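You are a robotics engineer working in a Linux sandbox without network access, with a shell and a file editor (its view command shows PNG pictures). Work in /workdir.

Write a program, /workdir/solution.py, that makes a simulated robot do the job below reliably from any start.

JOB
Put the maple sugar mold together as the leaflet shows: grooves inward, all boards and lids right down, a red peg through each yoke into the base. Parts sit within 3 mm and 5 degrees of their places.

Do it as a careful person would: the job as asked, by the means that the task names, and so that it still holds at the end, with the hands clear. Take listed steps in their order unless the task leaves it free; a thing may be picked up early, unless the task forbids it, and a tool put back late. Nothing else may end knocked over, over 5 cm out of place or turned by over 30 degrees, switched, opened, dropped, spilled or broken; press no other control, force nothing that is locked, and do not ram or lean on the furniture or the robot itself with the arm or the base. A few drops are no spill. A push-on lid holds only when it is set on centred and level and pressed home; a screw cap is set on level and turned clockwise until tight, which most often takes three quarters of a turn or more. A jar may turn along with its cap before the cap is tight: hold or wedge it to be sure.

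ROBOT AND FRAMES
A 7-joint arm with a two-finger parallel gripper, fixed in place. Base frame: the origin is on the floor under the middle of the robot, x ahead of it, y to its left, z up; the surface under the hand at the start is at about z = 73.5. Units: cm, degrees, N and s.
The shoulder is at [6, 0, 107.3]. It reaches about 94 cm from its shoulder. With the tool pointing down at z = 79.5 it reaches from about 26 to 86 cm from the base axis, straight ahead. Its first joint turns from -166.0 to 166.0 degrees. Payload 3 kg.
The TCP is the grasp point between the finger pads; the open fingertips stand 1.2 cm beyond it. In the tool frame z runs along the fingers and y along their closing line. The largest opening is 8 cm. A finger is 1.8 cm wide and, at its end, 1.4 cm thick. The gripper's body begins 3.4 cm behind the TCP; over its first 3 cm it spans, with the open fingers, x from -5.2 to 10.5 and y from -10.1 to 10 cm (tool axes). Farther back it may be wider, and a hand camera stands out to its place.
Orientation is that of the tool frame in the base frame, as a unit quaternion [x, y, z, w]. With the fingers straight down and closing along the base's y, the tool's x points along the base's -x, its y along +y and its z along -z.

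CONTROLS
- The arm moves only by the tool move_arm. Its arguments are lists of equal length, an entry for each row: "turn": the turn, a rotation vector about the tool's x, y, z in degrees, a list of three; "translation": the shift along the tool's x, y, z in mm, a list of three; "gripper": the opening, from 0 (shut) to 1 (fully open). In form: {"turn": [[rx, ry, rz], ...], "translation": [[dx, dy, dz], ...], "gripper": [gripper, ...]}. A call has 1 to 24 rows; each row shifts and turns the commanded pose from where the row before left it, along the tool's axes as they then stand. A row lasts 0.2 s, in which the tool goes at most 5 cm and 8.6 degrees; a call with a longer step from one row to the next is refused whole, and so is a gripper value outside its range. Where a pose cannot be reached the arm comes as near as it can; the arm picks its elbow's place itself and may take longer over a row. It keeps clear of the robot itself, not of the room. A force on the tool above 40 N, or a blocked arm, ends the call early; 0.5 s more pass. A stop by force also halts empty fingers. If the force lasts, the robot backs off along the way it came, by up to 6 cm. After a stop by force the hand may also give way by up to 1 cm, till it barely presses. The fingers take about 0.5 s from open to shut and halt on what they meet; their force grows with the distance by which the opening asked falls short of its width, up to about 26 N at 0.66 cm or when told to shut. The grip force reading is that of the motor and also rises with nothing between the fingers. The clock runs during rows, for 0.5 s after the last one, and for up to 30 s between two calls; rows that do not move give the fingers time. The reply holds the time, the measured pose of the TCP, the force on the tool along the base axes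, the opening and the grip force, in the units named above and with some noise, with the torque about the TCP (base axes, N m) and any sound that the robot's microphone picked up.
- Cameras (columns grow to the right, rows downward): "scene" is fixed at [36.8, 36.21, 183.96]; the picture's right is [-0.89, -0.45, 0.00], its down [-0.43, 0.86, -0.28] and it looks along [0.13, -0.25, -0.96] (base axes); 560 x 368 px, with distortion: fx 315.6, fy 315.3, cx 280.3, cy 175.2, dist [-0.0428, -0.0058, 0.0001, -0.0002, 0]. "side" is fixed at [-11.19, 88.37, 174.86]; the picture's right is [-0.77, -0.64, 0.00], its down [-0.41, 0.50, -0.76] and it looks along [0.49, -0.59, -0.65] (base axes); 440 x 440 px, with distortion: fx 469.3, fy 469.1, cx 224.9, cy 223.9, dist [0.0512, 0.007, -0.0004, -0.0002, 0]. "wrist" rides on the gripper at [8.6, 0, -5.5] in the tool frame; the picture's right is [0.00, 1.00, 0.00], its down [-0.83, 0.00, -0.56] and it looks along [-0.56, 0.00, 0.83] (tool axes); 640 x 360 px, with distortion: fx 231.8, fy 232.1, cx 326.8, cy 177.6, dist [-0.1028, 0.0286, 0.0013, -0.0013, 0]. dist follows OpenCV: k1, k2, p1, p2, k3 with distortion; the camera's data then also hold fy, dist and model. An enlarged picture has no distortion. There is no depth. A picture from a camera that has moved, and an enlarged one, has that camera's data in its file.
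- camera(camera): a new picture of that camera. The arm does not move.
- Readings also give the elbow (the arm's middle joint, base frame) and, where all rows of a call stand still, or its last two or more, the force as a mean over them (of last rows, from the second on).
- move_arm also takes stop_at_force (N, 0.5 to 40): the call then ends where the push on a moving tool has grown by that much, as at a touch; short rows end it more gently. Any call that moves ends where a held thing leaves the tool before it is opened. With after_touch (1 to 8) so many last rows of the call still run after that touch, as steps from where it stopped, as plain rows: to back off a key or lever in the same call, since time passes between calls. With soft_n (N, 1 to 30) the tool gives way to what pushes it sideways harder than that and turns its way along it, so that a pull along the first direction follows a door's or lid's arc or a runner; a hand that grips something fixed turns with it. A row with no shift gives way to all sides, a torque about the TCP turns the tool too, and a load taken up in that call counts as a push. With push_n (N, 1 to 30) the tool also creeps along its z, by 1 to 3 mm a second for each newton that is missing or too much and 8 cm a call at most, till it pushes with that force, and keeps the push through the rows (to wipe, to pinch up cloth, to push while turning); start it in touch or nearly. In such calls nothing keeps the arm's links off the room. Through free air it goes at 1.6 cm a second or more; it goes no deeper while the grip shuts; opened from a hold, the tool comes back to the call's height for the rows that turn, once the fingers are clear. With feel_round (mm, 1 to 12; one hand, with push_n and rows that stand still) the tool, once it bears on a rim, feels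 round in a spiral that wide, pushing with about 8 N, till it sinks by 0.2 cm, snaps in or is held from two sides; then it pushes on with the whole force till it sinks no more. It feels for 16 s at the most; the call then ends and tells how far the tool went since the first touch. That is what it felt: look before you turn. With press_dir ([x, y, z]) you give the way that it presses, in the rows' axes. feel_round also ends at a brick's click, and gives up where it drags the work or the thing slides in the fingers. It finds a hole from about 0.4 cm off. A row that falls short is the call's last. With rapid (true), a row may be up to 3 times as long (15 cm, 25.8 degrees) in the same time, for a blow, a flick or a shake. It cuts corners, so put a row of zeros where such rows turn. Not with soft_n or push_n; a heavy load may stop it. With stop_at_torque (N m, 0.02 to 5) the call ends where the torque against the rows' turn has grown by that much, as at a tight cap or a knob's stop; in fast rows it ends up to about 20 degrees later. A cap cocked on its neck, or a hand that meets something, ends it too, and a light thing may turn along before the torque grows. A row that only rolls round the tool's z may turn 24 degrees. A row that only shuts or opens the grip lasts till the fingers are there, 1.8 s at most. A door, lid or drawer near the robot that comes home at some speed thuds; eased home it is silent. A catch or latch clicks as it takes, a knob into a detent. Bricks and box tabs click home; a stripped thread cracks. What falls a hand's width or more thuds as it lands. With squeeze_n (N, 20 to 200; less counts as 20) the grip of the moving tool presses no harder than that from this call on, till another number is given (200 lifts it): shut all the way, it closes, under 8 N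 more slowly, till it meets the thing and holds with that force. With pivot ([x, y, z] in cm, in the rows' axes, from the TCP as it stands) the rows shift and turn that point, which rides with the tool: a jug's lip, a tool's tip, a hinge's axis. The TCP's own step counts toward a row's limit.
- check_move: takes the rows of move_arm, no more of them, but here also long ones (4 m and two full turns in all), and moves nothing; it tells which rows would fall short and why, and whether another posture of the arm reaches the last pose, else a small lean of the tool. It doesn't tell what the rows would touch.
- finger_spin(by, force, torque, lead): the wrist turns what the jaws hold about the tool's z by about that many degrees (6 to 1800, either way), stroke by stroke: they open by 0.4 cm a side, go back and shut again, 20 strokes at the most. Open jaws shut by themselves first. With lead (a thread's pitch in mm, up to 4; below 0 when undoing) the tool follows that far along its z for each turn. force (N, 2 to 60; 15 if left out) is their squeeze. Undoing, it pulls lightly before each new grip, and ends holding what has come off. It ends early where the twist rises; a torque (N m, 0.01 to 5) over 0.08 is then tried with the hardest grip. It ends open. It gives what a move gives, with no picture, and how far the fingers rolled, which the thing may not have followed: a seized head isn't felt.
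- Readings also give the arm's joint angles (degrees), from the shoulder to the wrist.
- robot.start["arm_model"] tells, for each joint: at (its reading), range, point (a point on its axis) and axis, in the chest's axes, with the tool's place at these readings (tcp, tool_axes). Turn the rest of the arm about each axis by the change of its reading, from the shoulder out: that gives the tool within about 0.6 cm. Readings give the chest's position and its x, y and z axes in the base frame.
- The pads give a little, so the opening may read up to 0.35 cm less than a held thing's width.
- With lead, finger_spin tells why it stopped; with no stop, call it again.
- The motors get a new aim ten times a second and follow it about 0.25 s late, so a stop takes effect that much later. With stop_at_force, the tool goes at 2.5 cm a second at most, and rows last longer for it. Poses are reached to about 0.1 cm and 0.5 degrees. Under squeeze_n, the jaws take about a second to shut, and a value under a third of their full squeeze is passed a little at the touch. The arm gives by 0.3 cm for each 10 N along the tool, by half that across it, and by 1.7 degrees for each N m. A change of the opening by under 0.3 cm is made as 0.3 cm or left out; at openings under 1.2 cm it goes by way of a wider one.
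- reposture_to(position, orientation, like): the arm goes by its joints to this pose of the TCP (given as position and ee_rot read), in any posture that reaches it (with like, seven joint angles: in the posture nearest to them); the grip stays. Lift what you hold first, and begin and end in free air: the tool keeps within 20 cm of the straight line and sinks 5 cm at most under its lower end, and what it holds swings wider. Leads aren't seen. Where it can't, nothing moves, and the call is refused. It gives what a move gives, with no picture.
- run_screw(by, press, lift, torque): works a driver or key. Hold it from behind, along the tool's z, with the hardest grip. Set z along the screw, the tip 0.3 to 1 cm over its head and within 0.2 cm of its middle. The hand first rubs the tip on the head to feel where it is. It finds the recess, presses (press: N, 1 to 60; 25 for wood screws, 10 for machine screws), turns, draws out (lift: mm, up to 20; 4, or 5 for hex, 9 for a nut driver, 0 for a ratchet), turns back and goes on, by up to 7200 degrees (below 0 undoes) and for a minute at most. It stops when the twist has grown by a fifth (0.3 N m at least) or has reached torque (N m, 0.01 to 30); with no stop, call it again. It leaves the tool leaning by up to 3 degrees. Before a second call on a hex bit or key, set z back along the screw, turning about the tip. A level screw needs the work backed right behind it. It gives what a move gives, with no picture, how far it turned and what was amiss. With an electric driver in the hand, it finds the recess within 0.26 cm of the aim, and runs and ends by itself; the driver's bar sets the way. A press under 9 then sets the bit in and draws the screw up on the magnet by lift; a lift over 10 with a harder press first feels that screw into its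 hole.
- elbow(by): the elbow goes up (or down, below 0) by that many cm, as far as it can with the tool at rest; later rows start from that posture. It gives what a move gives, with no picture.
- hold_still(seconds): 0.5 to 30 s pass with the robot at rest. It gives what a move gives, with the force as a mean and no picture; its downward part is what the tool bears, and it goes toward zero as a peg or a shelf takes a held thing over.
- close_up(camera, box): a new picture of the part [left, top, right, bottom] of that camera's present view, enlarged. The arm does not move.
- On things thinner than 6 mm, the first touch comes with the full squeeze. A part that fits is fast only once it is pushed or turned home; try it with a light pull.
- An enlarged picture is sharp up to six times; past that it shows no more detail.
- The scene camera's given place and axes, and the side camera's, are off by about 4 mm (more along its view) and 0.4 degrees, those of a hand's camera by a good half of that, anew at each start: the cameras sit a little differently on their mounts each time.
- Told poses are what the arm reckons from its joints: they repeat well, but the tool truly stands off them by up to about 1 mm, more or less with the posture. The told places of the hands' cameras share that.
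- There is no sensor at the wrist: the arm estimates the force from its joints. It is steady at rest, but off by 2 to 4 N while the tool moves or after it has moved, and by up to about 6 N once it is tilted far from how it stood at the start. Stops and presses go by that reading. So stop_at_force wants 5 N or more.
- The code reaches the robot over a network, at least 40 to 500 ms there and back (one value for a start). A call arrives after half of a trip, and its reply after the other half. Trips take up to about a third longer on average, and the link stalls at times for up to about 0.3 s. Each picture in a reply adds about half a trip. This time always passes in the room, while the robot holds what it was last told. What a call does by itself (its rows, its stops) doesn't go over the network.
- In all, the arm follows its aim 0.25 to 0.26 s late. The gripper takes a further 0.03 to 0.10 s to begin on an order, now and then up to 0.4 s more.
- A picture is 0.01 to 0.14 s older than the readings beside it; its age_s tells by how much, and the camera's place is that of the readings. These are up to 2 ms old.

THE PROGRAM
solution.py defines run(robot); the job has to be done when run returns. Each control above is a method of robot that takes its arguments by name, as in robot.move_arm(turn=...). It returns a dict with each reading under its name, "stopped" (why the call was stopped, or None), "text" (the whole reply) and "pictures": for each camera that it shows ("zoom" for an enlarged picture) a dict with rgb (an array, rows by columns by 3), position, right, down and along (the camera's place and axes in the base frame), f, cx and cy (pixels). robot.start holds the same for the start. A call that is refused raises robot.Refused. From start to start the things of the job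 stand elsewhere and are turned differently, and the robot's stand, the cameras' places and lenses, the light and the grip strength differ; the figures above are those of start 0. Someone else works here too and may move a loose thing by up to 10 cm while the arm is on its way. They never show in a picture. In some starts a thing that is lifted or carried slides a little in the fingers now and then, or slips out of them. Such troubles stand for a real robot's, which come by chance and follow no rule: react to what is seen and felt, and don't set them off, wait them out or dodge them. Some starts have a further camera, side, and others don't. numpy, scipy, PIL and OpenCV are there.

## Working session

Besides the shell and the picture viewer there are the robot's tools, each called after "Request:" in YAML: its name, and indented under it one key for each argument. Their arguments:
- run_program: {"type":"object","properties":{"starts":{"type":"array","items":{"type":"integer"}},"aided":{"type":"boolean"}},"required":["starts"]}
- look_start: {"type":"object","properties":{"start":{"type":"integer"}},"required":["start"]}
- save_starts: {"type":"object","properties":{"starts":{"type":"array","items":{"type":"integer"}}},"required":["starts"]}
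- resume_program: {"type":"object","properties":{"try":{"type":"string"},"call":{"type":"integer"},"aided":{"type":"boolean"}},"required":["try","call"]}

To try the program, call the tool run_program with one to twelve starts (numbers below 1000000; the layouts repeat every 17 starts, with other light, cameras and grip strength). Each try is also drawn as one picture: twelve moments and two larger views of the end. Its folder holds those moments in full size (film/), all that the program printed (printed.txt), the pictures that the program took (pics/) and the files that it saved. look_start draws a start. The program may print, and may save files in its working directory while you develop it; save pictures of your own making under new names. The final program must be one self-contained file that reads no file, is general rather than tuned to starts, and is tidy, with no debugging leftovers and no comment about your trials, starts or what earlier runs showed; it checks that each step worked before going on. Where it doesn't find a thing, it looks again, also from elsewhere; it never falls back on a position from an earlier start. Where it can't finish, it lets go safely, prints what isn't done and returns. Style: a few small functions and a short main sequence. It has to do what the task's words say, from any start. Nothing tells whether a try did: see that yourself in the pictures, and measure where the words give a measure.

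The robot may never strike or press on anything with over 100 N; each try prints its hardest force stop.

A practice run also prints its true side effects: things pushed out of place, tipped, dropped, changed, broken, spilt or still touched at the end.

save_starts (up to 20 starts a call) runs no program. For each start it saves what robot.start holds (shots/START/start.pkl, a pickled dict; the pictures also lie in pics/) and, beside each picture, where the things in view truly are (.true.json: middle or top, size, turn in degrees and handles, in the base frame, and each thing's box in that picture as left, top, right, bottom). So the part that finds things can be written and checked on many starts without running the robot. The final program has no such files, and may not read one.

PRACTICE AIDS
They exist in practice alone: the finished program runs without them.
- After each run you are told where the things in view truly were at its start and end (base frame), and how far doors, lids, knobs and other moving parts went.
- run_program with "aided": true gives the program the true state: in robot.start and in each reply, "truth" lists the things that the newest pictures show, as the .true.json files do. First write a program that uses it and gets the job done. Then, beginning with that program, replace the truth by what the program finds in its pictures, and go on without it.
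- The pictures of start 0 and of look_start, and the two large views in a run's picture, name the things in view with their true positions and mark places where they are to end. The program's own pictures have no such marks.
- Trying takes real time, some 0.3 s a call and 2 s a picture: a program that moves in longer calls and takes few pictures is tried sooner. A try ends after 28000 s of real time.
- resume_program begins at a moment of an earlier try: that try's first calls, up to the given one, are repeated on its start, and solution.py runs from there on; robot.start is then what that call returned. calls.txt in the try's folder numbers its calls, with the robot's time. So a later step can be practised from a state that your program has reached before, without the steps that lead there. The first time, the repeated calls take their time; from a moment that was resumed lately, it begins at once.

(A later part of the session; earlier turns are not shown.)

```bash
cd /workdir/tmp; cat build.sh; cat final.py; cat lint.py; cat main_final.py; cat sum.sh
```

```text
cd /workdir; (cat src/p[1-8]*.py; echo "PATIENCE, SEED, STOP_AT, TIP, DROP, CHANCE, ROWS = 10, 0, None, {}, {}, 0, (3, 11)"; echo "$1"; cat tmp/debug_head.py src/p9*.py) > solution.py; python3 -c "import solution"
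import glob,re
s=''.join(open(f).read() for f in sorted(glob.glob('/workdir/src/p[1-8]*.py'))).rstrip('\n')+'\n\n'+open('/workdir/tmp/main_final.py').read()
s=s.replace('; self.reply = reply','')
s=re.sub(r'^ *(if .*: |for .*: )?(LOG|SNAP|DRAW|INJECT)\(.*\n','',s,flags=re.M)
s=re.sub(r'\n{3,}(# -----)',r'\n\n\n\1',s)
s=re.sub(r'([^\n])\n\n(# -----)',r'\1\n\n\n\2',s)
assert not re.search(r'LOG|SNAP|DRAW|INJECT|\.reply',s)
open('/workdir/tmp/final_solution.py','w').write(s)
compile(s,'x','exec'); print(s.count('\n'),'lines; longest',max(map(len,s.split('\n'))))
import ast,collections,sys
src=open('/workdir/tmp/final_solution.py').read(); t=ast.parse(src)
loads=collections.Counter(n.id for n in ast.walk(t) if isinstance(n,ast.Name) and isinstance(n.ctx,ast.Load))
attrs=collections.Counter(n.attr for n in ast.walk(t) if isinstance(n,ast.Attribute) and isinstance(n.ctx,ast.Load))
for n in ast.walk(t):
    if isinstance(n,(ast.FunctionDef,ast.ClassDef)) and not loads[n.name] and not attrs[n.name] and not n.name.startswith('__'): print('unused def',n.name)
    if isinstance(n,(ast.Import,ast.ImportFrom)):
        for a in n.names:
            if not loads[(a.asname or a.name).split('.')[0]]: print('unused import',a.name)
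    if isinstance(n,ast.Attribute) and isinstance(n.ctx,ast.Store) and not attrs[n.attr]: print('unused attr',n.attr,n.lineno)
    if isinstance(n,ast.FunctionDef):
        l={x.id for x in ast.walk(n) if isinstance(x,ast.Name) and isinstance(x.ctx,ast.Load)}
        for x in ast.walk(n):
            if isinstance(x,ast.Name) and isinstance(x.ctx,ast.Store) and x.id not in l and x.id!='_': print('unused local',n.name,x.id,x.lineno)
        for a in n.args.args:
            if a.arg not in l and a.arg!='self': print('unused arg',n.name,a.arg)
        if n.end_lineno-n.lineno>26: print('long',n.name,n.end_lineno-n.lineno+1)
for n in t.body:
    if isinstance(n,ast.Assign):
        for x in ast.walk(n):
            if isinstance(x,ast.Name) and isinstance(x.ctx,ast.Store) and not loads[x.id]: print('unused global',x.id)
L=src.split('\n'); print('over120',sum(len(l)>120 for l in L)); 
for i,l in enumerate(L):
    if len(l)>120: print(i+1,len(l),l.strip()[:60])

def run(robot):
    job = Job(robot)
    for _ in range(PATIENCE):
        try:
            job.back_off()
            job.take_stock()
            if not job.scene.open_seats():
                break
            job.do_step(job.scene.open_seats())
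        except (Trouble, robot.Refused) as trouble:
            print(f"Looking again, because {trouble}.")
    with contextlib.suppress(Trouble, robot.Refused):
        job.leave()
    job.report()
#!/bin/bash
# usage: sum.sh RUN : notable events per start
for d in /workdir/runs/$1_*; do echo "== ${d##*_}"; awk '/^=== pick/{k=$3} /^=== insert/{n=$3} /^gap/{ if ($2>(k=="yoke"?0.72:0.33)) printf "gap %s%s %s; ", k, n, $2} /^TROUBLE/{printf "\n  %s\n", $0} /^seek/{printf "seek %s %s; ", $2, $0 ~ /board/ ? $4 : $3} /^=== (set down|push|drag)/{printf "%s; ", $2} /^miss/{printf "miss; "} /^route/{if ($2>=1) printf "badroute %s; ", $2} END{print ""}' $d/log.txt; done
```

```bash
cd /workdir/tmp; python3 final.py && python3 lint.py; cat ../src/p8_job.py | sed -n 1,360p
```

```text
1696 lines; longest 123
unused def run
over120 1
1252 123 yield x, [shift(*point + far * way) @ turn(z=slant - angle) 

# ---------------------------------------------------------------- choosing grips

# Pairs of faces by which a part can be turned over: the axis across them, their distance and a point between them.
PINCHES = {
    SIDE: [(2, 5.6, (x, -0.1, 2.8)) for x in np.linspace(-10.4, 10.4, 9)]
    + [(1, 1.3, (x, 0, z)) for x in (0, 7.8, -7.8) for z in (0.9, 4.7)],
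    CROSS: [(0, 5.6, (0, 0, z)) for z in (0.7, 2.4, 4.1)] + [(2, 4.8, (x, 0, 2.4)) for x in (-2.1, 0, 2.1)]
    + [(1, 0.8, (x, 0, z)) for x in (-2, 0, 2) for z in (0.8, 2.4, 4)],
    YOKE: [(2, 1.4, (x, 0, 2.5)) for x in (0, 2.2, -2.2)] + [(2, 3.2, (x, 0, 1.6)) for x in (-4.4, 4.4)]
    + [(1, 1.6, (x, 0, 2.5)) for x in (0, 2, -2, 4.2, -4.2)],
    PEG: [(1, 1.8, (0, 0, 7.5)), (1, 0.8, (0, 0, 4))],
    LID: [(0, 6.2, (0, y, 1.15)) for y in (-1.8, 0, 1.8)] + [(1, 5, (x, 0, 1.15)) for x in (-2.4, 0, 2.4)]
    + [(axis, 1.8, (0, 0, 3)) for axis in (0, 1)]}


@functools.cache
def grips(kind):
    """Ways to hold a part for setting it in, cheapest first.

    Each is a cost, the tool's pose in the part's frame, and the roll that the fingers give the part as they close.
    """
    offsets = {SIDE: (0, 2.6, 5.2, 7.8, 10.4), YOKE: (0, 2, 3.5)}.get(kind, (0,))
    rolls = {SIDE: (0, 3, 6), YOKE: (0, 5, 10), LID: (0, 5, 10)}.get(kind, (0,))
    leans = (0, 8, 15, 22, 30, 38) + (45, 52, 60) * (kind is PEG)
    offsets, rolls, leans = (sorted({*values, *(-v for v in values)}) for values in (offsets, rolls, leans))
    found = []
    for x, spin, lean in itertools.product(offsets, range(0, 360, 30 if kind in (LID, PEG) else 180), leans):
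        grip = shift(x, 0, kind.grip_z + 0.01 * abs(lean) * (kind in (YOKE, LID))) @ turn(z=spin) @ DOWN @ turn(y=lean)
        if not collides([(BODY, grip)], [(kind.shape, STILL)], 0.1):
            found += [(abs(x) / 5 + (roll / 8) ** 2 + (lean / 20) ** 2 + 0.3 * (spin % 90 > 0), grip,
                       turn(*roll * turn(z=spin)[:3, 0])) for roll in rolls]
    return sorted(found, key=lambda option: option[0])


@functools.cache
def turning_grips(kind):
    """Ways to hold a part for turning it over: a cost, the width held and the tool's pose in the part's frame."""
    axes = (turn(z=-90), STILL, turn(x=90))
    found = [(depth, width, shift(*point) @ axes[axis] @ half @ turn(y=angle) @ shift(z=-depth) @ turn(x=roll))
             for axis, width, point in PINCHES[kind] for half in HALF_TURN for angle in np.arange(0, 360, 7.5)
             for depth, roll in [(0, 0), (0.7, 0), (1.1, 0)] + [(0, 5), (0, -5)] * (kind is SIDE and width > 5)]
    return [(cost, width, grip) for cost, width, grip in found
            if not collides(hand_at(grip, width + 0.6), [(kind.shape, STILL)], 0.2)]


@functools.cache
def stances(kind):
    """The ways a part can be set down, each with the number of turns that it is then away from upright.

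    From those that are well tilted it topples onto a face.
    """
    def both(x=0, y=0):
        return [turn(x, y), turn(-x, -y)]

    by_turns = {SIDE: [[STILL], both(x=90), both(x=90)],
                CROSS: [[STILL, DOWN], both(y=90), both(x=90)],
                YOKE: [[STILL], both(y=90), both(x=90)],
                PEG: [[], both(y=90) + both(y=120)],
                LID: [[STILL] + both(x=42) + both(y=38), both(x=90) + both(y=90)]}
    return [(left, resting(kind.shape, rotation)) for left, some in enumerate(by_turns[kind]) for rotation in some]


def off_table(tool, opening):
    """The tool, raised as far as its fingertips need to clear the table."""
    return raised(tool, np.clip(TABLE + 0.2 - lowest(hand_at(tool, opening)[1:]), 0, 1.25))


def has_room(tool, opening, others, margin):
    hand = hand_at(tool, opening)
    return lowest(hand[:1]) > TABLE + 0.6 and lowest(hand) > TABLE + 0.15 and not collides(hand, others, margin)


def opening_for(tool, width, others):
    """How wide the fingers can be opened to take a part with the tool here; 0 if they cannot get at it."""
    if reachable(tool) and reachable(backed(tool, 7)):
        taking = off_table(tool, width + 1.3)
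        for opening in (min(width + 2.4, 8), width + 1.3):
            if has_room(taking, opening, others, 0.3) and has_room(backed(taking, 6), opening, others, 0.3):
                return opening
    return 0


def bites(kind, grip, width):
    """Whether both finger pads get a fair hold on the part."""
    pads = [[(x, side * (width / 2 - 0.2), z) for x in (-0.7, 0, 0.7) for z in (0, 0.8)] for side in (1, -1)]
    return all(kind.shape.holds(apply(grip, pad), 0.1).any() for pad in pads)


def ways_in(scene, part, grip, seats):
    """Cost, seat and turn of each way to set in a part that is held with this grip."""
    kind, others, loose = part.kind, scene.solids(part), scene.solids(part, *scene.base.members())
    for seat, same in itertools.product(seats, kind.same):
        pose = scene.base.pose @ BASE.seats[seat][1] @ same
        if reachable(pose @ grip) and has_room(raised(pose @ grip, 0.8), kind.width + 1, others, 0.2) \
                and not collides([(kind.shape, raised(pose, height)) for height in (0, 2, 5)], loose, 0):
            yield strain(pose @ grip) + 1e-3 * RANDOM.random(), seat, same


def best_pick(scene, parts, seats):
    """The least cost of getting one of these parts into a seat, and the arguments of the pick that has it."""
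    kind, least, best = BASE.seats[seats[0]][0], np.inf, None
    for (cost, grip, roll), part in itertools.product(grips(kind), parts):
        if cost > least:
            break
        tool, others = part.pose @ roll @ grip, scene.solids(part)
        cost += strain(tool) + scene.doubt(tool)
        if cost < least and (opening := opening_for(tool, kind.width, others)):
            held = inv(part.pose @ roll) @ off_table(tool, opening)
            cost += min((way[0] for way in ways_in(scene, part, held, seats)), default=np.inf)
            if cost < least and bites(kind, held, kind.width):
                least, best = cost, (part, grip, roll, kind.width, opening)
    return least, best


def free_spots(scene, part, stance, grip, width):
    """Ways to set the part down on the bare table with this grip, the best first: cost, pose, and pose at rest."""
    shape, others = part.kind.shape, scene.solids(part)
    places, options = table_grid(1)[scene.room > 2], []
    for yaw in range(0, 360, 15):
        pose = turn(z=yaw) @ stance
        room = charted(scene.room, places[:, None] + apply(pose, shape.points[::len(shape.points) // 60])).min(1)
        costs = abs(norm(places[:, :2], axis=1) - 60) / 10 + np.where(room > 1.2, 4 / (room + 1), np.inf)
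        for _ in range(5):
            if costs.min(initial=np.inf) < np.inf:
                place = places[costs.argmin()]
                options.append((costs.min() + strain(shift(*place) @ pose @ grip), shift(*place) @ pose))
                costs[norm(places - place, axis=1) < 7] = np.inf
    for cost, pose in sorted(options, key=lambda option: option[0]):
        if opening_for(pose @ grip, width, others) and not collides([(shape, pose)], others, 1.5):
            yield cost, pose, toppled(shape, pose)


def propped(slope):
    """In the frame of a rim: a side board that has its foot on the table and leans on that rim."""
    return turn(x=slope - 90) @ shift(0, -0.65, -RIM_HEIGHT / np.sin(np.radians(slope)))


def propping_spots(scene, part, grip, width):
    """Like free_spots, for leaning a flat side board on a rim of the base."""
    others, loose, options = scene.solids(part), scene.solids(part, *scene.base.members()), []
    for (rim, reach), x, facing in itertools.product(RIMS, range(-12, 13, 2), HALF_TURN):
        rim = scene.base.pose @ rim @ shift(x)
        rest = rim @ propped(27) @ facing
        if abs(x) < reach - 2 and not collides([(SIDE.shape, rest)], loose, 0.7):
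            for slope in (27, 22, 17, 11, 5):
                pose = rim @ turn(x=slope - 31.5) @ propped(31.5) @ facing
                if opening_for(pose @ grip, width, others):
                    options.append((abs(x) / 4 + 8 / reach + (27 - slope) / 15 + strain(pose @ grip), pose, rest))
                    break
    return sorted(options, key=lambda option: option[0])


def best_push(scene, part):
    """For a side board that leans on a rim: the cost of pushing it upright, the fingers' path, and its pose then.

    The fingertips first sink, which keeps the board's foot on the table; then the hand leans back to clear its top.
    """
    others, pushes = scene.solids(part), []
    for (rim, reach), facing in itertools.product(RIMS * (part.kind is SIDE), HALF_TURN):
        seen = inv(scene.base.pose @ rim) @ part.pose
        rim, slope = scene.base.pose @ rim @ shift(seen[0, 3]), heading(seen[1:, 2])
        if abs(seen[0, 3]) < reach and 23 < slope < 58 \
                and apart(SIDE.shape, part.pose, rim @ propped(slope) @ facing) < 1.2:
            for spin, first in itertools.product((90, -90), (0, -10)):
                start, low, end = (seen[1, 3] - 1.2, 0.75, first), (-2.4, 0.2, 0), (-1.1, 1.0, 24)
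                path = [rim @ shift(0, y, z - RIM_HEIGHT) @ turn(x=lean) @ shift(0, -0.95, 1.15) @ turn(z=spin) @ DOWN
                        for y, z, lean in (*np.linspace(start, low, 12, endpoint=False), *np.linspace(low, end, 9))]
                if all(reachable(tool) and has_room(tool, 0, others, 0.2) for tool in path[::4]):
                    pushes.append((strain(path[0]) + strain(path[-1]), path, rim @ propped(90) @ facing))
    return min(pushes, key=lambda push: push[0], default=None)


def turning_options(part):
    """Cost, turns left, grip, width, hold and stance of each way to set a part down anew."""
    spins = PEG.same[:6] if part.kind is PEG else [STILL]
    for spin, (cost, width, grip) in itertools.product(spins, turning_grips(part.kind)):
        tool = part.pose @ spin @ grip
        if tool[2, 2] < -0.3 and abs(tool[2, 1]) < 0.7 and reachable(tool):
            held = inv(part.pose) @ off_table(tool, width + 1.3)
            cost += strain(tool) + 0.3 * RANDOM.random() + abs(held[0, 3]) / 5 + abs(tool[2, 1]) / 0.15
            for left, stance in stances(part.kind):
                down = raised(stance, TABLE) @ inv(spin) @ held
                if down[2, 2] < 0.05 and abs(down[2, 1]) < 0.1 and backed(down, 22)[2, 3] > TABLE + 11 \
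                        and has_room(down, width + 1.3, [], 0):
                    lean = 8.4 * (1 + down[2, 2]) + 30 * max(0, down[2, 2] + 0.6)
                    yield cost + 12 * left + lean, left, spin @ grip, width, held, stance @ inv(spin)


def possible_turns(scene, parts):
    """The turning options for which the fingers can get at the part, cheapest first, each with part and opening."""
    options = [(*option, part) for part in parts for option in turning_options(part)]
    for option in sorted(options, key=lambda option: option[0] + scene.doubt(option[-1].pose @ option[2])):
        _, _, grip, width, held, _, part = option
        if bites(part.kind, held, width) and (opening := opening_for(part.pose @ grip, width, scene.solids(part))):
            yield *option, opening


def effort(scene, part, pose, seats):
    """About what it would cost to get the part into a seat if it lay in this pose."""
    with moved(part, righted(part.kind, pose)):
        if push := best_push(scene, part):
            return push[0] + effort(scene, part, push[2], seats)
        cost = best_pick(scene, [part], seats)[0]
        return cost if cost < np.inf else 10 + next(possible_turns(scene, [part]), [60])[0]


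def best_turn(scene, parts, seats, most):
    """The arguments of a pick and of a set-down that leave a part at most so many turns from upright."""
    tried, plans = [], []
    for cost, left, grip, width, held, stance, part, opening in possible_turns(scene, parts):
        if left <= most and tried.count(left) < 6 and all(left <= plan[1] for plan in plans):
            tried.append(left)
            spots = propping_spots(scene, part, held, width) if part.kind is SIDE and left == 1 \
                else free_spots(scene, part, stance, held, width)
            for more, pose, rest in itertools.islice(spots, 20):
                if (later := effort(scene, part, rest, seats)) < 60:
                    total = cost + scene.doubt(part.pose @ grip) + more + later
                    plans.append((total, left, (part, grip, STILL, width, opening), (pose, rest)))
    return min(plans, key=lambda plan: plan[0])[2:] if plans else None


def pressing_poses(part, x):
    """Poses of the shut fingers on top of a part, x along it from its middle, the most upright first."""
    ray = part.middle + x * part.pose[:3, 0] + np.outer(np.arange(-3, 16, 0.05), UP)
    tops = ray[part.kind.shape.holds(apply(inv(part.pose), ray), 0.5)][-1:] + 0.8 * UP
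    return [posed(top, spin, 0, -lean) for top in tops for lean in (0, 15, 22, 30, 45) for spin in range(0, 180, 30)]


def slides(part):
    """Ways to pull a part over the table: where to press, and the steps. The free end of a side board trails."""
    holds = (0, -7, 7, -12, 12) if part.kind is SIDE else (0,)
    for distance, slant, x in itertools.product((3, 6, 10, 15), range(-150, 181, 30), holds):
        if abs(slant) <= {0: 180, 7: 0, 12: 120}[abs(x)]:
            point, gone = part.middle + x * part.pose[:3, 0], np.linspace(0, distance, 2 * distance + 1)
            way = turn(z=heading(part.pose[:, 0]) + slant + 180 * (x < 0))[:3, 0]
            left = 2 * np.degrees(np.arctan(np.tan(np.radians(slant / 2)) * np.exp(-gone / 25 * bool(x))))
            yield x, [shift(*point + far * way) @ turn(z=slant - angle) @ shift(*-point) for far, angle in zip(gone, left)]


def best_drag(scene, part, seats):
    """A pressing pose on a part, and the steps of a motion that takes the part to where it can be got at."""
    shape, others, flat = part.kind.shape, scene.solids(part), toppled(part.kind.shape, part.pose)
    flat, drags = raised(flat, TABLE - lowest([(shape, flat)])), []
    for x, steps in slides(part):
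        pose = steps[-1] @ flat
        middle = apply(pose, shape.middle)
        if collides([(shape, raised(at @ part.pose, 0.2)) for at in steps[:1:-2]], others, -0.1) \
                or charted(scene.beyond, middle) > 1:
            continue
        for tool in pressing_poses(part, x):
            if all(reachable(at @ tool) and has_room(at @ tool, 0, others, 0.3) for at in steps[::6] + steps[-1:]):
                cost = 40 if collides([(shape, pose)], others, 0) else effort(scene, part, pose, seats)
                cost += abs(norm(middle[:2]) - 60) / 4 - min(charted(scene.room, middle), 6) / 2
                drags.append((cost + scene.doubt(steps[-1] @ tool) + 3 * RANDOM.random(), tool, steps))
                break
    return min(drags, key=lambda drag: drag[0])[1:] if drags else None


# ---------------------------------------------------------------- the job

PATIENCE = 30


class Job:
    """The arm's actions on the scene; doubts are the seats whose parts did not look right at the last inspection."""

    def __init__(self, robot):
        self.arm, self.scene, self.surveys, self.doubts = Arm(robot), Scene(), 0, []
        camera = robot.start["pictures"]["scene"]
        eye, sight = np.array(camera["position"]), np.array(camera["along"])
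        self.ahead = azimuth(eye + sight * (TABLE - eye[2]) / sight[2])

    def go(self, goal):
        self.arm.travel(goal, self.scene.solids())

    def look_at(self, points, spin, lean=0):
        """A close view of these points, with the hand at this spin and leaning outward as far as it must."""
        place = (points.min(0) + points.max(0)) / 2
        for distance, outward in itertools.product((23, 30, 37), (0, 15, 30, 45)):
            camera = distance * np.array([0.3, 0, -0.95])
            tool = posed(place, spin, 0, -outward) @ turn(y=lean) @ shift(*camera - MOUNT[:3, 3])
            solids = self.arm.solids(tool)
            if reachable(tool) and lowest(solids) > TABLE + 3 and not collides(solids, self.scene.solids(), 2):
                self.go(tool)
                return [self.arm.look(points)]
        return []

    def look_at_mold(self, *spins_and_leans):
        base = self.scene.base
        broadside = np.clip(wrap(heading(base.pose[:, 1]) - azimuth(base.middle) + 45, 180) - 45, -75, -15)
        corners = apply(base.pose, base.whole.corners)
        return [view for spin, lean in spins_and_leans for view in self.look_at(corners, broadside + spin, lean)]

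    def survey(self):
        """Views of the whole table, from other places each time."""
        swing, radius = ((0, 58), (-12, 52), (12, 62))[self.surveys % 3]
        middle = self.ahead + swing * (1 if self.scene.base in self.scene.things else 3)
        self.surveys += 1
        if not self.arm.load:
            self.arm.gripper = 1.0
        views = []
        for angle in np.array([-45, -15, 15, 45]) * (1 if azimuth(self.arm.pose[:, 3]) < middle else -1):
            self.go(posed(apply(turn(z=middle + angle), (radius, 0, 4.7)) + SHOULDER, 0, 0, 18))
            views.append(self.arm.look())
        return views

    def calibrate(self):
        """Find how the wrist camera sits, from several views of the base."""
        base = self.scene.base
        fits = [Fit([view], BASE.shape, base.pose, [0.4, 0.4, 0.3, 0.4, 0.4, 1], self.scene.solids(base))
                for view in self.look_at_mold((0, 0), (0, -18), (90, 0), (180, 0), (180, 15))]
        for f in fits: LOG('calib', f.support, f.moved)
        if len(fits) < 4 or any(fit.support < SEEN for fit in fits):
            raise Trouble("the base is not where it was")
        mount = calibrated_mount(fits)
        poses = [fit.views[0].tool @ mount @ inv(fit.views[0].camera) @ fit.pose for fit in fits]
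        LOG('spread', [round(apart(BASE.shape, poses[0], pose), 2) for pose in poses])
        if max(apart(BASE.shape, poses[0], pose) for pose in poses) > 0.6:
            raise Trouble("the views of the base do not agree")
        self.arm.mount = mount
        LOG('mount', six_of(inv(MOUNT) @ self.arm.mount))

    def inspect(self):
        """Look at the last two steps from both sides; a part that is found out of its seat is a spare one again."""
        scene, views = self.scene, self.look_at_mold((0, -6), (180, -6))
        SNAP('inspect', scene, views)
        steps = [kind for kind in PARTS if any(part.kind is kind for part in scene.base.members())][-2:]
        recent = {seat: part for seat, part in sorted(scene.base.parts.items(), reverse=True) if part.kind in steps}
        if scene.confirm(scene.base, views, LOOSE, recent) < HALF_HIDDEN:
            raise Trouble("the base is not where it was")
        self.doubts = []
        for seat, part in recent.items():
            if not scene.sits_right(seat, views):
                del scene.base.parts[seat]
                if not self.seek(part.kind, part.pose[:2, 3]):
                    scene.base.parts[seat] = part
                    self.doubts.append(seat)

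    def seek(self, kind, mishap):
        """Find a lost part: look from close by at its likeliest places and where it was lost. True if it is found."""
        scene, checked = self.scene, []
        seats = [pose for _, _, pose in scene.vacancies(kind)]
        guesses = [(merit - norm(pose[:2, 3] - mishap) / 150, 6, pose)
                   for merit, pose in scene.fallen(kind, scene.views, [])]
        guesses.append((0.4, 12, shift(*mishap, TABLE) @ resting(kind.shape, STILL)))
        for _, spread, pose in sorted(guesses, key=lambda guess: -guess[0]):
            place = apply(pose, kind.shape.middle)
            if len(checked) < 4 and all(norm(place - other) > 4 for other in checked):
                checked.append(place)
                margin = spread * np.diag([1, 1, 0])
                around = np.r_[apply(pose, kind.shape.corners), place + margin, place - margin]
                views = [view for spin in (0, 90, 180) for view in self.look_at(around, spin)]
                hints = [pose] + [seat for seat in seats if norm(seat[:2, 3] - place[:2]) < spread]
                merit, pose = scene.fallen(kind, views, hints)[0] if views else (0, STILL)
                LOG('seek', kind.name, _, place, merit, six_of(pose)); SNAP('seek', scene, views, kind); [DRAW(v, kind.shape, pose, scene.solids()) for v in views]
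                if merit > 0.45:
                    scene.adopt(kind, pose)
                    return True
        return False
```

```bash
cd /workdir/tmp; cat ../src/p8_job.py | sed -n 361,700p
```

```text
    def take_stock(self):
        """Find out afresh where everything is and what is done."""
        arm, scene, mishap = self.arm, self.scene, self.arm.pose[:2, 3]
        views = self.survey()
        scene.update(views, arm.load)
        if scene.base not in scene.things:
            raise Trouble("the base is not in sight")
        self.ahead = azimuth(scene.base.middle)
        if arm.mount is MOUNT:
            self.calibrate()
            for view in views:
                view.camera = view.tool @ arm.mount
            scene.update(views, arm.load)
        while (seats := scene.open_seats()) and not arm.load:
            kind = BASE.seats[seats[0]][0]
            if not scene.lacks(kind, None) or not self.seek(kind, mishap):
                break
        if scene.base.parts:
            self.inspect()

    def locate(self, part, *sigmas):
        """Find a part near where it was, within the first of these spreads that fits."""
        views = [self.arm.look(part.corners)]
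        if not any(self.scene.confirm(part, views, sigma) > SEEN for sigma in sigmas):
            self.scene.missed = [part.middle]
            raise Trouble(f"the {part.kind.name} is not where it was")

    def grasp(self, kind, goal, width):
        """Feel the way down to goal, shut the fingers, and check that they hold something of this width."""
        arm = self.arm
        arm.move(backed(goal, 3))
        if arm.move(goal, 0.5, stop_at_force=8):
            arm.settle(goal, np.zeros((1, 3)), 0.06)
        elif norm((arm.pose - goal)[:3, 3]) > 1.2:
            raise Trouble(f"the hand met something on its way to the {kind.name}")
        arm.set_opening(0)
        LOG('grip', arm.opening, arm.reply['finger_force'], arm.reply['wrist_force'])
        if abs(arm.opening - width + 0.05) > 0.25:
            arm.set_opening(arm.opening + (arm.opening > 0.3))
            raise Trouble(f"the grip on the {kind.name} failed")

    def pick(self, part, grip, roll, width, opening):
        """Look at the part from close by, take it and lift it clear."""
        arm, scene, kind = self.arm, self.scene, part.kind
        LOG('=== pick', kind.name, six_of(part.pose), 'grip', six_of(grip @ DOWN), six_of(roll)[3], width, opening, np.array(posture(part.pose @ roll @ grip)), arm.reply['clock'])
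        scene.failed.append(part.pose @ roll @ grip)
        arm.gripper = opening / 8
        self.go(backed(off_table(part.pose @ roll @ grip, opening), 7))
        standing = [LOOSE * (1, 1, 1, 1, 1, kind is not PEG) + 1e-3] if part.upright else []
        self.locate(part, *standing, SEATED * 1.5, TUMBLED / 2)
        aim = levelled(kind, part.pose) @ roll
        self.grasp(kind, off_table(aim @ grip, opening), width)
        slip = six_of(inv(arm.pose) @ aim @ grip) * (1, 0, 1, 0, 1, kind is LID and part.upright)
        arm.load = Thing(kind, step(slip) @ inv(grip))
        rack = next((thing for thing in scene.things if part in thing.parts.values()), None)
        scene.remove(part)
        scene.failed.pop()
        if rack and rack.kind is SIDE_RACK:
            self.draw_in(rack)
        way = (aim[:3, 2] if part.upright else UP) * (4.5 if kind is PEG else 2)
        arm.move(shift(*way) @ arm.pose, 0.5)
        INJECT(self)

    def draw_in(self, rack):
        """With one side board gripped in the rack, pull the rack in until the other one is within reach too."""
        for board in rack.parts.values():
            inward = board.pose[:3, 1] * np.sign(board.pose[:3, 1] @ (SHOULDER - board.middle))
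            for distance in np.arange(0, 4.3, 0.7):
                pull = shift(*inward * distance)
                if any(reachable(pull @ board.pose @ roll @ grip) for cost, grip, roll in grips(SIDE) if cost < 2.2):
                    break
            if distance:
                LOG('drag', distance)
                if not self.arm.move(pull @ self.arm.pose, 0.3, stop_at_force=15):
                    raise Trouble("the rack does not slide")
                self.arm.move(shift(*-0.05 * inward) @ self.arm.pose)
                rack.move_to(pull @ rack.pose)

    def measure_hold(self):
        """Find where the part sits in the fingers. Gives how far it has slid, or None if it is not seen there."""
        load, before = self.arm.load, self.arm.load.pose
        view = self.arm.look(apply(self.arm.pose, load.corners))
        view.hand, roll, twist = view.hand[:-1], 2 if self.arm.opening > 3 else 0.4, 3 if load.kind is LID else 0.3

        def fitted(x, z, pitch, wide):
            return Fit([view], load.kind.shape, view.tool @ shift(x, 0, z) @ turn(y=pitch) @ before,
                       [0.3 * wide, 0.03, 0.45 * wide, roll, 3 * wide, twist], pivot=view.tool)

        def merit(fit):
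            slide = norm(six_of(inv(view.tool) @ fit.pose @ inv(before)))
            return fit.support * fit.share * fit.count ** 0.5 / (1 + slide / 40) * (1.15 if fit is near else 1)

        near = fitted(0, 0, 0, 1)
        LOG('hold', near.support, near.count, near.moved, self.arm.opening); DRAW(view, load.kind.shape, near.pose, [])
        slides = itertools.product((0, -1.3, 1.3, -2.6, 2.6), (0, 0.9), (0, -15, 15, -30, 30))
        sure = near.support > (SEEN if load.kind is LID else 0.85)
        best = near if sure else max([near] + [fitted(*slide, 2) for slide in slides], key=merit)
        if best is not near: LOG('wide hold', best.support, best.count, six_of(inv(view.tool) @ best.pose @ inv(before))); DRAW(view, load.kind.shape, best.pose, [])
        if best.support < 0.45:
            return None
        pose = near.steadied([0.05, 0.03, 0.04, 0.3, 0.3, 0.15 + twist / 6]) if best is near else best.pose
        load.pose = inv(view.tool) @ pose
        return apart(load.kind.shape, before, load.pose)

    def let_go(self, spread):
        """Open the fingers, draw back, and give the part where it now is."""
        arm, part = self.arm, self.arm.load
        arm.load, part.pose = None, arm.pose @ part.pose
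        arm.set_opening(arm.opening + spread)
        arm.move(backed(arm.pose, 6), 1)
        return part

    def set_down(self, pose, rest):
        """Let go of the held part in this pose, from which it comes to rest. False if it has slid too far for that."""
        arm = self.arm
        LOG('=== set down', six_of(pose), np.array(posture(pose @ inv(arm.load.pose))))
        self.go(raised(pose, 5) @ inv(arm.load.pose))
        if self.measure_hold() and not opening_for(pose @ inv(arm.load.pose), arm.opening, self.scene.solids()):
            return False
        arm.settle(raised(pose, 1.5) @ inv(arm.load.pose), arm.load.corners[[0, 7]], 0.1)
        arm.move(raised(arm.pose, -1.9), 0.2, stop_at_force=6)
        LOG('down', six_of(inv(pose) @ arm.pose @ arm.load.pose), arm.reply['wrist_force'], arm.reply['joint angles'])
        part = self.let_go(1.3)
        self.scene.things.append(Thing(part.kind, righted(part.kind, rest)))
        return True

    def put_aside(self):
        """Set the held part down somewhere: as near to upright as it goes, else leaning."""
        load = self.arm.load
        for lean in (None, 55, -55, 30, -30, 0):
            level = [stance for _, stance in stances(load.kind)]
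            for stance in level if lean is None else [resting(load.kind.shape, DOWN @ turn(y=lean) @ load.pose)]:
                spot = next(free_spots(self.scene, load, stance, inv(load.pose), self.arm.opening), None)
                if spot and self.set_down(*spot[1:]):
                    return

    def measure_mold(self, kind):
        """Find where the base is, and how the parts that form the seat for this kind stand on it."""
        scene, base = self.scene, self.scene.base
        view = self.arm.look(apply(base.pose, base.whole.corners))
        if scene.confirm(base, [view], NUDGED) <= SEEN:
            raise Trouble("the base is not where it was")
        plays = {SIDE: [0.07, 0.06, 0.02, 0.7, 0.05, 0.15], CROSS: [0.06, 0.06, 0.02, 0.5, 0.2, 0.8],
                 YOKE: [0.1, 0.1, 0.03, 0.3, 0.3, 1]}
        for seat, part in base.parts.items():
            if part.kind in {SIDE: (), CROSS: (SIDE,), YOKE: (SIDE,), PEG: (YOKE,), LID: (SIDE, CROSS)}[kind]:
                nominal = base.pose @ BASE.seats[seat][1]
                fit = Fit([view], part.kind.shape, nominal, plays[part.kind], scene.solids(part))
                if fit.support > 0.5:
                    part.pose = fit.pose
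                    LOG('  part', seat, fit.support, fit.count, fit.moved)

    def seat_pose(self, seat):
        """The seat's pose, following the parts that form it."""
        base, (kind, nominal) = self.scene.base, BASE.seats[seat]
        x = nominal[0, 3]

        def follow(index, y, z):
            return apply(inv(base.pose) @ base.parts[index].pose @ inv(BASE.seats[index][1]), (x, y, z))

        middle, angle = (x, 0), 0
        if kind is PEG:
            middle = follow(seat - 2, 0, 7.8)
        elif kind is not SIDE:
            right, left = follow(0, -2.9, 7.2), follow(1, 2.9, 7.2)
            middle, angle = (right + left) / 2, heading(left - right) - 90
        if kind is LID:
            middle[0], angle = (follow(seat - 9, 0, 7.2) + follow(seat - 8, 0, 7.2))[0] / 2, angle / 2
        return base.pose @ shift(*middle[:2]) @ turn(z=angle) @ shift(-x) @ nominal

    def lead_in(self, target, marks, end):
        """Dip the thin end of a side board into its slot, bring it to the outer corner, and lower the rest."""
        arm = self.arm

        def tool(along, across, height, pitch):
            tip = target @ shift(end * (14 + along), across, height)
            return tip @ turn(y=end * pitch) @ shift(-end * 14) @ inv(arm.load.pose)

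        arm.move(tool(-0.45, 0.2, 1.6, 13))
        arm.settle(tool(-0.45, 0.2, 1.0, 13), marks, 0.08)
        arm.move(raised(arm.pose, -0.7), 0.1, stop_at_force=6)
        for along, pitch in ((-0.3, 13), (-0.1, 6), (0.08, 2.8), (0.08, 0)):
            if not arm.stopped:
                arm.move(tool(along, -0.1, 0.25, pitch), 0.3, stop_at_force=8)
                LOG('slid', (apply(inv(target) @ arm.pose, marks) * 10).round(1).tolist(), arm.reply['wrist_force'])

    def lower_into(self, target, seat, end):
        """Lower the held part into its seat. True if it went right down."""
        arm, load, kind = self.arm, self.arm.load, self.arm.load.kind
        marks = apply(load.pose, np.outer((1, -1), (*kind.foot, 0)))
        above = raised(target, kind.entry + 0.15) @ inv(load.pose)
        if kind is SIDE:
            self.lead_in(target, marks, end)
        else:
            arm.move(raised(above, 0.6))
            arm.settle(above, marks, 0.035)
            arm.move(raised(arm.pose, -1.2 if kind is PEG else -0.5), 0.1, stop_at_force=6)
        LOG('enter', (apply(inv(target) @ arm.pose, marks) * 10).round(1).tolist(), arm.reply['wrist_force'])
        if kind is PEG and not arm.stopped:
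            hole = (self.scene.base.pose @ BASE.seats[seat][1])[:3, 3]
            over_hole = shift(*hole - target[:3, 3] + 1.3 * UP) @ target @ inv(load.pose)
            if arm.move(over_hole, 0.3, stop_at_force=7):
                arm.settle(over_hole, marks, 0.05)
        last = 0.5 if kind is YOKE else -0.45
        if not arm.stopped:
            arm.move(raised(arm.pose, last - (arm.pose @ load.pose - target)[2, 3]), 0.2, stop_at_force=7)
        for feel in (True, True, False) if kind is PEG else (False,):
            gap = (apply(arm.pose, marks)[:, 2] - target[2, 3]).mean()
            LOG('gap', gap, (apply(inv(target) @ arm.pose, marks) * 10).round(1).tolist(), arm.reply['wrist_force'], arm.reply['wrist_torque'])
            if gap < (0.72 if kind is YOKE else 0.33):
                return True
            if feel:
                arm.follow([], rest=4, feel_round=3, **arm.pressing)
        arm.move(raised(arm.pose, above[2, 3] + 0.6 - arm.pose[2, 3]), 0.5)
        return False

    def release(self, seat):
        """Let go of a part in its seat and see that it stays there."""
        arm, base, held = self.arm, self.scene.base, Thing(self.arm.load.kind, self.arm.load.pose)
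        base.parts[seat] = Thing(held.kind, self.seat_pose(seat))
        self.let_go(1.0)
        views = [arm.look(apply(base.pose, base.whole.corners))]
        if self.scene.confirm(base, views, NUDGED, [seat]) <= SEEN or not self.scene.sits_right(seat, views):
            arm.set_opening(0)
            if abs(arm.opening - held.kind.width) < 0.3:
                arm.load = held
                del base.parts[seat]
            raise Trouble(f"the {held.kind.name} does not sit right")

    def insert(self, seats):
        """Set the held part into one of these seats."""
        arm, scene, kind = self.arm, self.scene, self.arm.load.kind
        for attempt in range(6 if kind is BASE.seats[seats[0]][0] else 0):
            ways = list(ways_in(scene, arm.load, inv(arm.load.pose), seats))
            if not ways:
                break
            _, seat, same = min(ways)
            LOG('=== insert', seat, arm.reply['clock'])
            lookout = raised(scene.base.pose @ BASE.seats[seat][1], kind.entry + 2.5) @ same @ inv(arm.load.pose)
            self.go(raised(lookout, 8.5) @ shift(5) if kind is SIDE else lookout)
            slid = self.measure_hold()
            if slid is None or slid > 1.5:
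                continue
            self.measure_mold(kind)
            end = (-1) ** attempt * (1 if inv(arm.load.pose)[0, 3] > 0 else -1)
            jitter = shift(*RANDOM.normal(size=2) * 0.03 * attempt)
            if self.lower_into(self.seat_pose(seat) @ same @ jitter, seat, end):
                return self.release(seat)
        self.put_aside()
        raise Trouble(f"the {kind.name} does not go in")

    def drag(self, part, tool, steps):
        """Press the shut fingers lightly on a part and pull it along."""
        arm = self.arm
        LOG('=== drag', part.kind.name, six_of(part.pose), apply(steps[-1], part.middle) - part.middle, six_of(steps[-1])[5], np.array(posture(tool)))
        self.scene.failed.append(tool)
        arm.gripper = 0.0
        self.go(raised(tool, 2.5))
        if not arm.move(raised(tool, -1.2), 0.2, stop_at_force=6):
            LOG('touch', (arm.pose - tool)[2, 3], arm.reply['wrist_force'])
            arm.follow([], rest=4, **arm.pressing)
            LOG('press', (arm.pose - tool)[2, 3], arm.reply['wrist_force'])
            arm.follow([at @ arm.pose for at in steps[1:]], stop_at_force=18, **arm.pressing)
            LOG('dragged', (arm.pose - tool)[:3, 3], arm.reply['wrist_force'])
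        arm.move(raised(arm.pose, 4))
        self.scene.remove(part)

    def push(self, part, path):
        """With the shut fingers, push the foot of a leaning side board up to the base."""
        arm = self.arm
        LOG('=== push', six_of(part.pose), np.array(posture(path[0])), np.array(posture(path[-1])))
        arm.gripper = 0.0
        self.go(raised(path[0], 8))
        self.locate(part, TUMBLED / 3, TUMBLED / 2)
        if not (push := best_push(self.scene, part)):
            raise Trouble("the side board does not lean on the base")
        _, path, part.pose = push
        arm.move(raised(path[0], 3))
        if arm.move(path[0], 0.5, stop_at_force=8):
            arm.follow(path[1:], stop_at_force=10)
            LOG('pushed', six_of(inv(path[-1]) @ arm.pose), arm.reply['wrist_force'])
        arm.move(backed(arm.pose, 6), 0.5)

    def fetch(self, seats):
        """Pick up a part for one of these seats; one that has fallen may have to be turned or pulled clear first."""
        scene, kind = self.scene, BASE.seats[seats[0]][0]
        spare = scene.spare(kind)
        for part in spare:
            if push := best_push(scene, part):
                return self.push(part, push[1])
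        loose = [part for part in spare if part in scene.things]
        for parts in ([part for part in loose if not part.upright], loose, spare):
            cost, pick = best_pick(scene, parts, seats)
            awkward = [part for part in parts if cost > 4 and not (pick and part.upright)]
            if turning := best_turn(scene, awkward, seats, 0 if pick else 2):
                self.pick(*turning[0])
                return self.set_down(*turning[1]) or self.put_aside()
            if pick:
                return self.pick(*pick)
        for part in spare:
            if drag := best_drag(scene, part, seats):
                self.drag(part, *drag)
                raise Trouble(f"the {kind.name} had to be pulled clear")
        raise Trouble(f"no {kind.name} can be got at")

    def do_step(self, seats):
        """Fill these seats, which all take the same kind of part."""
        for _ in range(2 * len(seats) + 8):
            if seats := [seat for seat in seats if seat not in self.scene.base.parts]:
                (self.insert if self.arm.load else self.fetch)(seats)

    def back_off(self):
        """Get the hand up from among the things."""
        if self.arm.pose[2, 3] < TRAVEL_LEVEL + 5:
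            self.arm.move(raised(self.arm.pose, 5) if self.arm.load else backed(self.arm.pose, 5), 1)

    def leave(self):
        """Set down what is held and take the hand up and away."""
        self.back_off()
        if self.arm.load:
            self.put_aside()
        self.go(posed(SHOULDER + (50, 0, 5), 0, 0, 0))

    def report(self):
        """Print what is not done."""
        empty = [kind.name for seat, (kind, _) in enumerate(BASE.seats) if seat not in self.scene.base.parts]
        faults = [f"a {name} is not in" for name in empty] \
            + [f"a {BASE.seats[seat][0].name} may not sit right" for seat in self.doubts]
        print(f"Not done: {', '.join(faults)}." if faults else "The mold is put together.")
```

```bash
cd /workdir/tmp; cat ed.py; cat debug_head.py; cat ../src/p9_main.py; tail -n 60 ../solution.py | head -20; grep -n "^DROP\|^PATIENCE" ../solution.py
```

```text
def sub(p,a,b,n=1):
    p='/workdir/src/'+p; s=open(p).read(); assert s.count(a)>=1,(p,a); assert n==0 or s.count(a)==n,(p,a,s.count(a)); open(p,'w').write(s.replace(a,b))
def between(p,a,b,new):
    p='/workdir/src/'+p; s=open(p).read(); i=s.index(a); j=s.index(b,i+1) if b else len(s); open(p,'w').write(s[:i]+new+s[j:])

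_LOG, _PICS, _SNAPS = [], [], []
np.set_printoptions(precision=2, suppress=True, linewidth=200)
def LOG(*a):
    _LOG.append(' '.join('%.2f' % x if isinstance(x, (float, np.floating)) else ' '.join(str(x).split()) for x in a))
def DRAW(view, shape, pose, others):
    if not _PICS or _PICS[-1][0] is not view:
        if _PICS: _PICS[-1] = (None, cv2.imencode('.jpg', _PICS[-1][1])[1])
        _PICS.append((view, np.clip(view.rgb[..., ::-1] * 1.4, 0, 255).astype(np.uint8)))
    _LOG[-1] += ' #%d' % (len(_PICS) - 1)
    for u in view.pixels(visible_edges(view, shape, pose, others)[0]):
        cv2.circle(_PICS[-1][1], tuple(int(x) for x in u * 16), 9, (0, 255, 0), -1, cv2.LINE_AA, 4)
def SNAP(what, scene, views, kind=None):
    _SNAPS.append(dict(what=what, kind=kind and kind.name, tint=scene.tint,
        views=[(cv2.imencode('.png', v.rgb.astype(np.uint8))[1], v.tool, v.camera, v.f, v.centre, norm((v.hand[1][1] - v.hand[2][1])[:3, 3])) for v in views],
        things=[(t.kind.name, t.pose, {s: p.pose for s, p in t.parts.items()}) for t in scene.things]))
    LOG('snap', len(_SNAPS) - 1, what)
def FLUSH():
    import resource, time
    LOG('peak MB', resource.getrusage(0).ru_maxrss // 1024, 'cpu', time.process_time())
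    open('log.txt', 'w').write('\n'.join(_LOG) + '\n')
    import pickle
    pickle.dump(_SNAPS, open('snaps.pkl', 'wb'))
    pickle.dump([im if v is None else cv2.imencode('.jpg', im)[1] for v, im in _PICS], open('overlays.pkl', 'wb'))
class Enough(Exception):
    pass
class WRAP:
    """own fault injection: opens the fingers in a row of the move after a pick"""
    def __init__(self, robot):
        self._r, self.drop, self.n = robot, None, {}
        self.rng = np.random.default_rng(int(abs(robot.start['position'][0]) * 100) + SEED)
    def __getattr__(self, name):
        return getattr(self._r, name)
    def move_arm(self, **k):
        if self.drop is None:
            return self._r.move_arm(**k)
        (row, w), self.drop = self.drop, None
        row = min(row, len(k['turn']) - 2)
        k = dict(turn=k['turn'][:row + 2], translation=k['translation'][:row + 2], gripper=[0.0] * row + [min(1, (w + 0.8) / 8)] * 2)
        self._r.move_arm(**k)
        r = self._r.move_arm(turn=[[0, 0, 0]] * 5, translation=[[0, 0, 0]] * 5, gripper=[k['gripper'][-1]] * 2 + [0.0] * 3)
        LOG('INJECTED', row, r['position'])
        return r
def INJECT(job):
    w, arm = job.arm.robot, job.arm
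    name = arm.load.kind.name
    n = w.n[name] = w.n.get(name, 0) + 1
    if STOP_AT == name: raise Enough()
    if n in TIP.get(name, ()):
        pose = next(free_spots(job.scene, arm.load, resting(arm.load.kind.shape, STILL), inv(arm.load.pose), arm.opening))[1]
        tool = raised(pose, 4) @ inv(arm.load.pose) @ turn(x=w.rng.choice([-35, 35]))
        job.go(tool); arm.set_opening(7); arm.move(raised(arm.pose, 8)); LOG('TIPPED'); arm.set_opening(0)
    elif n in DROP.get(name, ()) or w.rng.random() < CHANCE:
        w.drop = (int(w.rng.integers(*ROWS)), arm.opening)


def run(robot):
    robot = WRAP(robot)
    job = Job(robot)
    try:
        for _ in range(PATIENCE):
            try:
                job.back_off()
                job.take_stock()
                if not job.scene.open_seats():
                    break
                job.do_step(job.scene.open_seats())
            except (Trouble, robot.Refused) as trouble:
                LOG('TROUBLE', trouble, job.arm.reply['clock']); print(int(job.arm.reply['clock']), len(job.scene.base.parts), trouble)
            except Enough:
                break
        try:
            job.leave()
        except (Trouble, robot.Refused) as trouble:
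            print('leave', trouble)
        print('done', len(job.scene.base.parts), job.doubts, job.arm.reply['clock'])
    finally:
        FLUSH()
    import resource, time
    LOG('peak MB', resource.getrusage(0).ru_maxrss // 1024, 'cpu', time.process_time())
    open('log.txt', 'w').write('\n'.join(_LOG) + '\n')
    import pickle
    pickle.dump(_SNAPS, open('snaps.pkl', 'wb'))
    pickle.dump([im if v is None else cv2.imencode('.jpg', im)[1] for v, im in _PICS], open('overlays.pkl', 'wb'))
class Enough(Exception):
    pass
class WRAP:
    """own fault injection: opens the fingers in a row of the move after a pick"""
    def __init__(self, robot):
        self._r, self.drop, self.n = robot, None, {}
        self.rng = np.random.default_rng(int(abs(robot.start['position'][0]) * 100) + SEED)
    def __getattr__(self, name):
        return getattr(self._r, name)
    def move_arm(self, **k):
        if self.drop is None:
            return self._r.move_arm(**k)
        (row, w), self.drop = self.drop, None
        row = min(row, len(k['turn']) - 2)
1273:PATIENCE = 30
1702:PATIENCE, SEED, STOP_AT, TIP, DROP, CHANCE, ROWS = 10, 0, None, {}, {}, 0, (3, 11)
1703:PATIENCE=24; DROP={"side board":(2,),"cross board":(4,),"peg":(2,)}; SEED=3
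```

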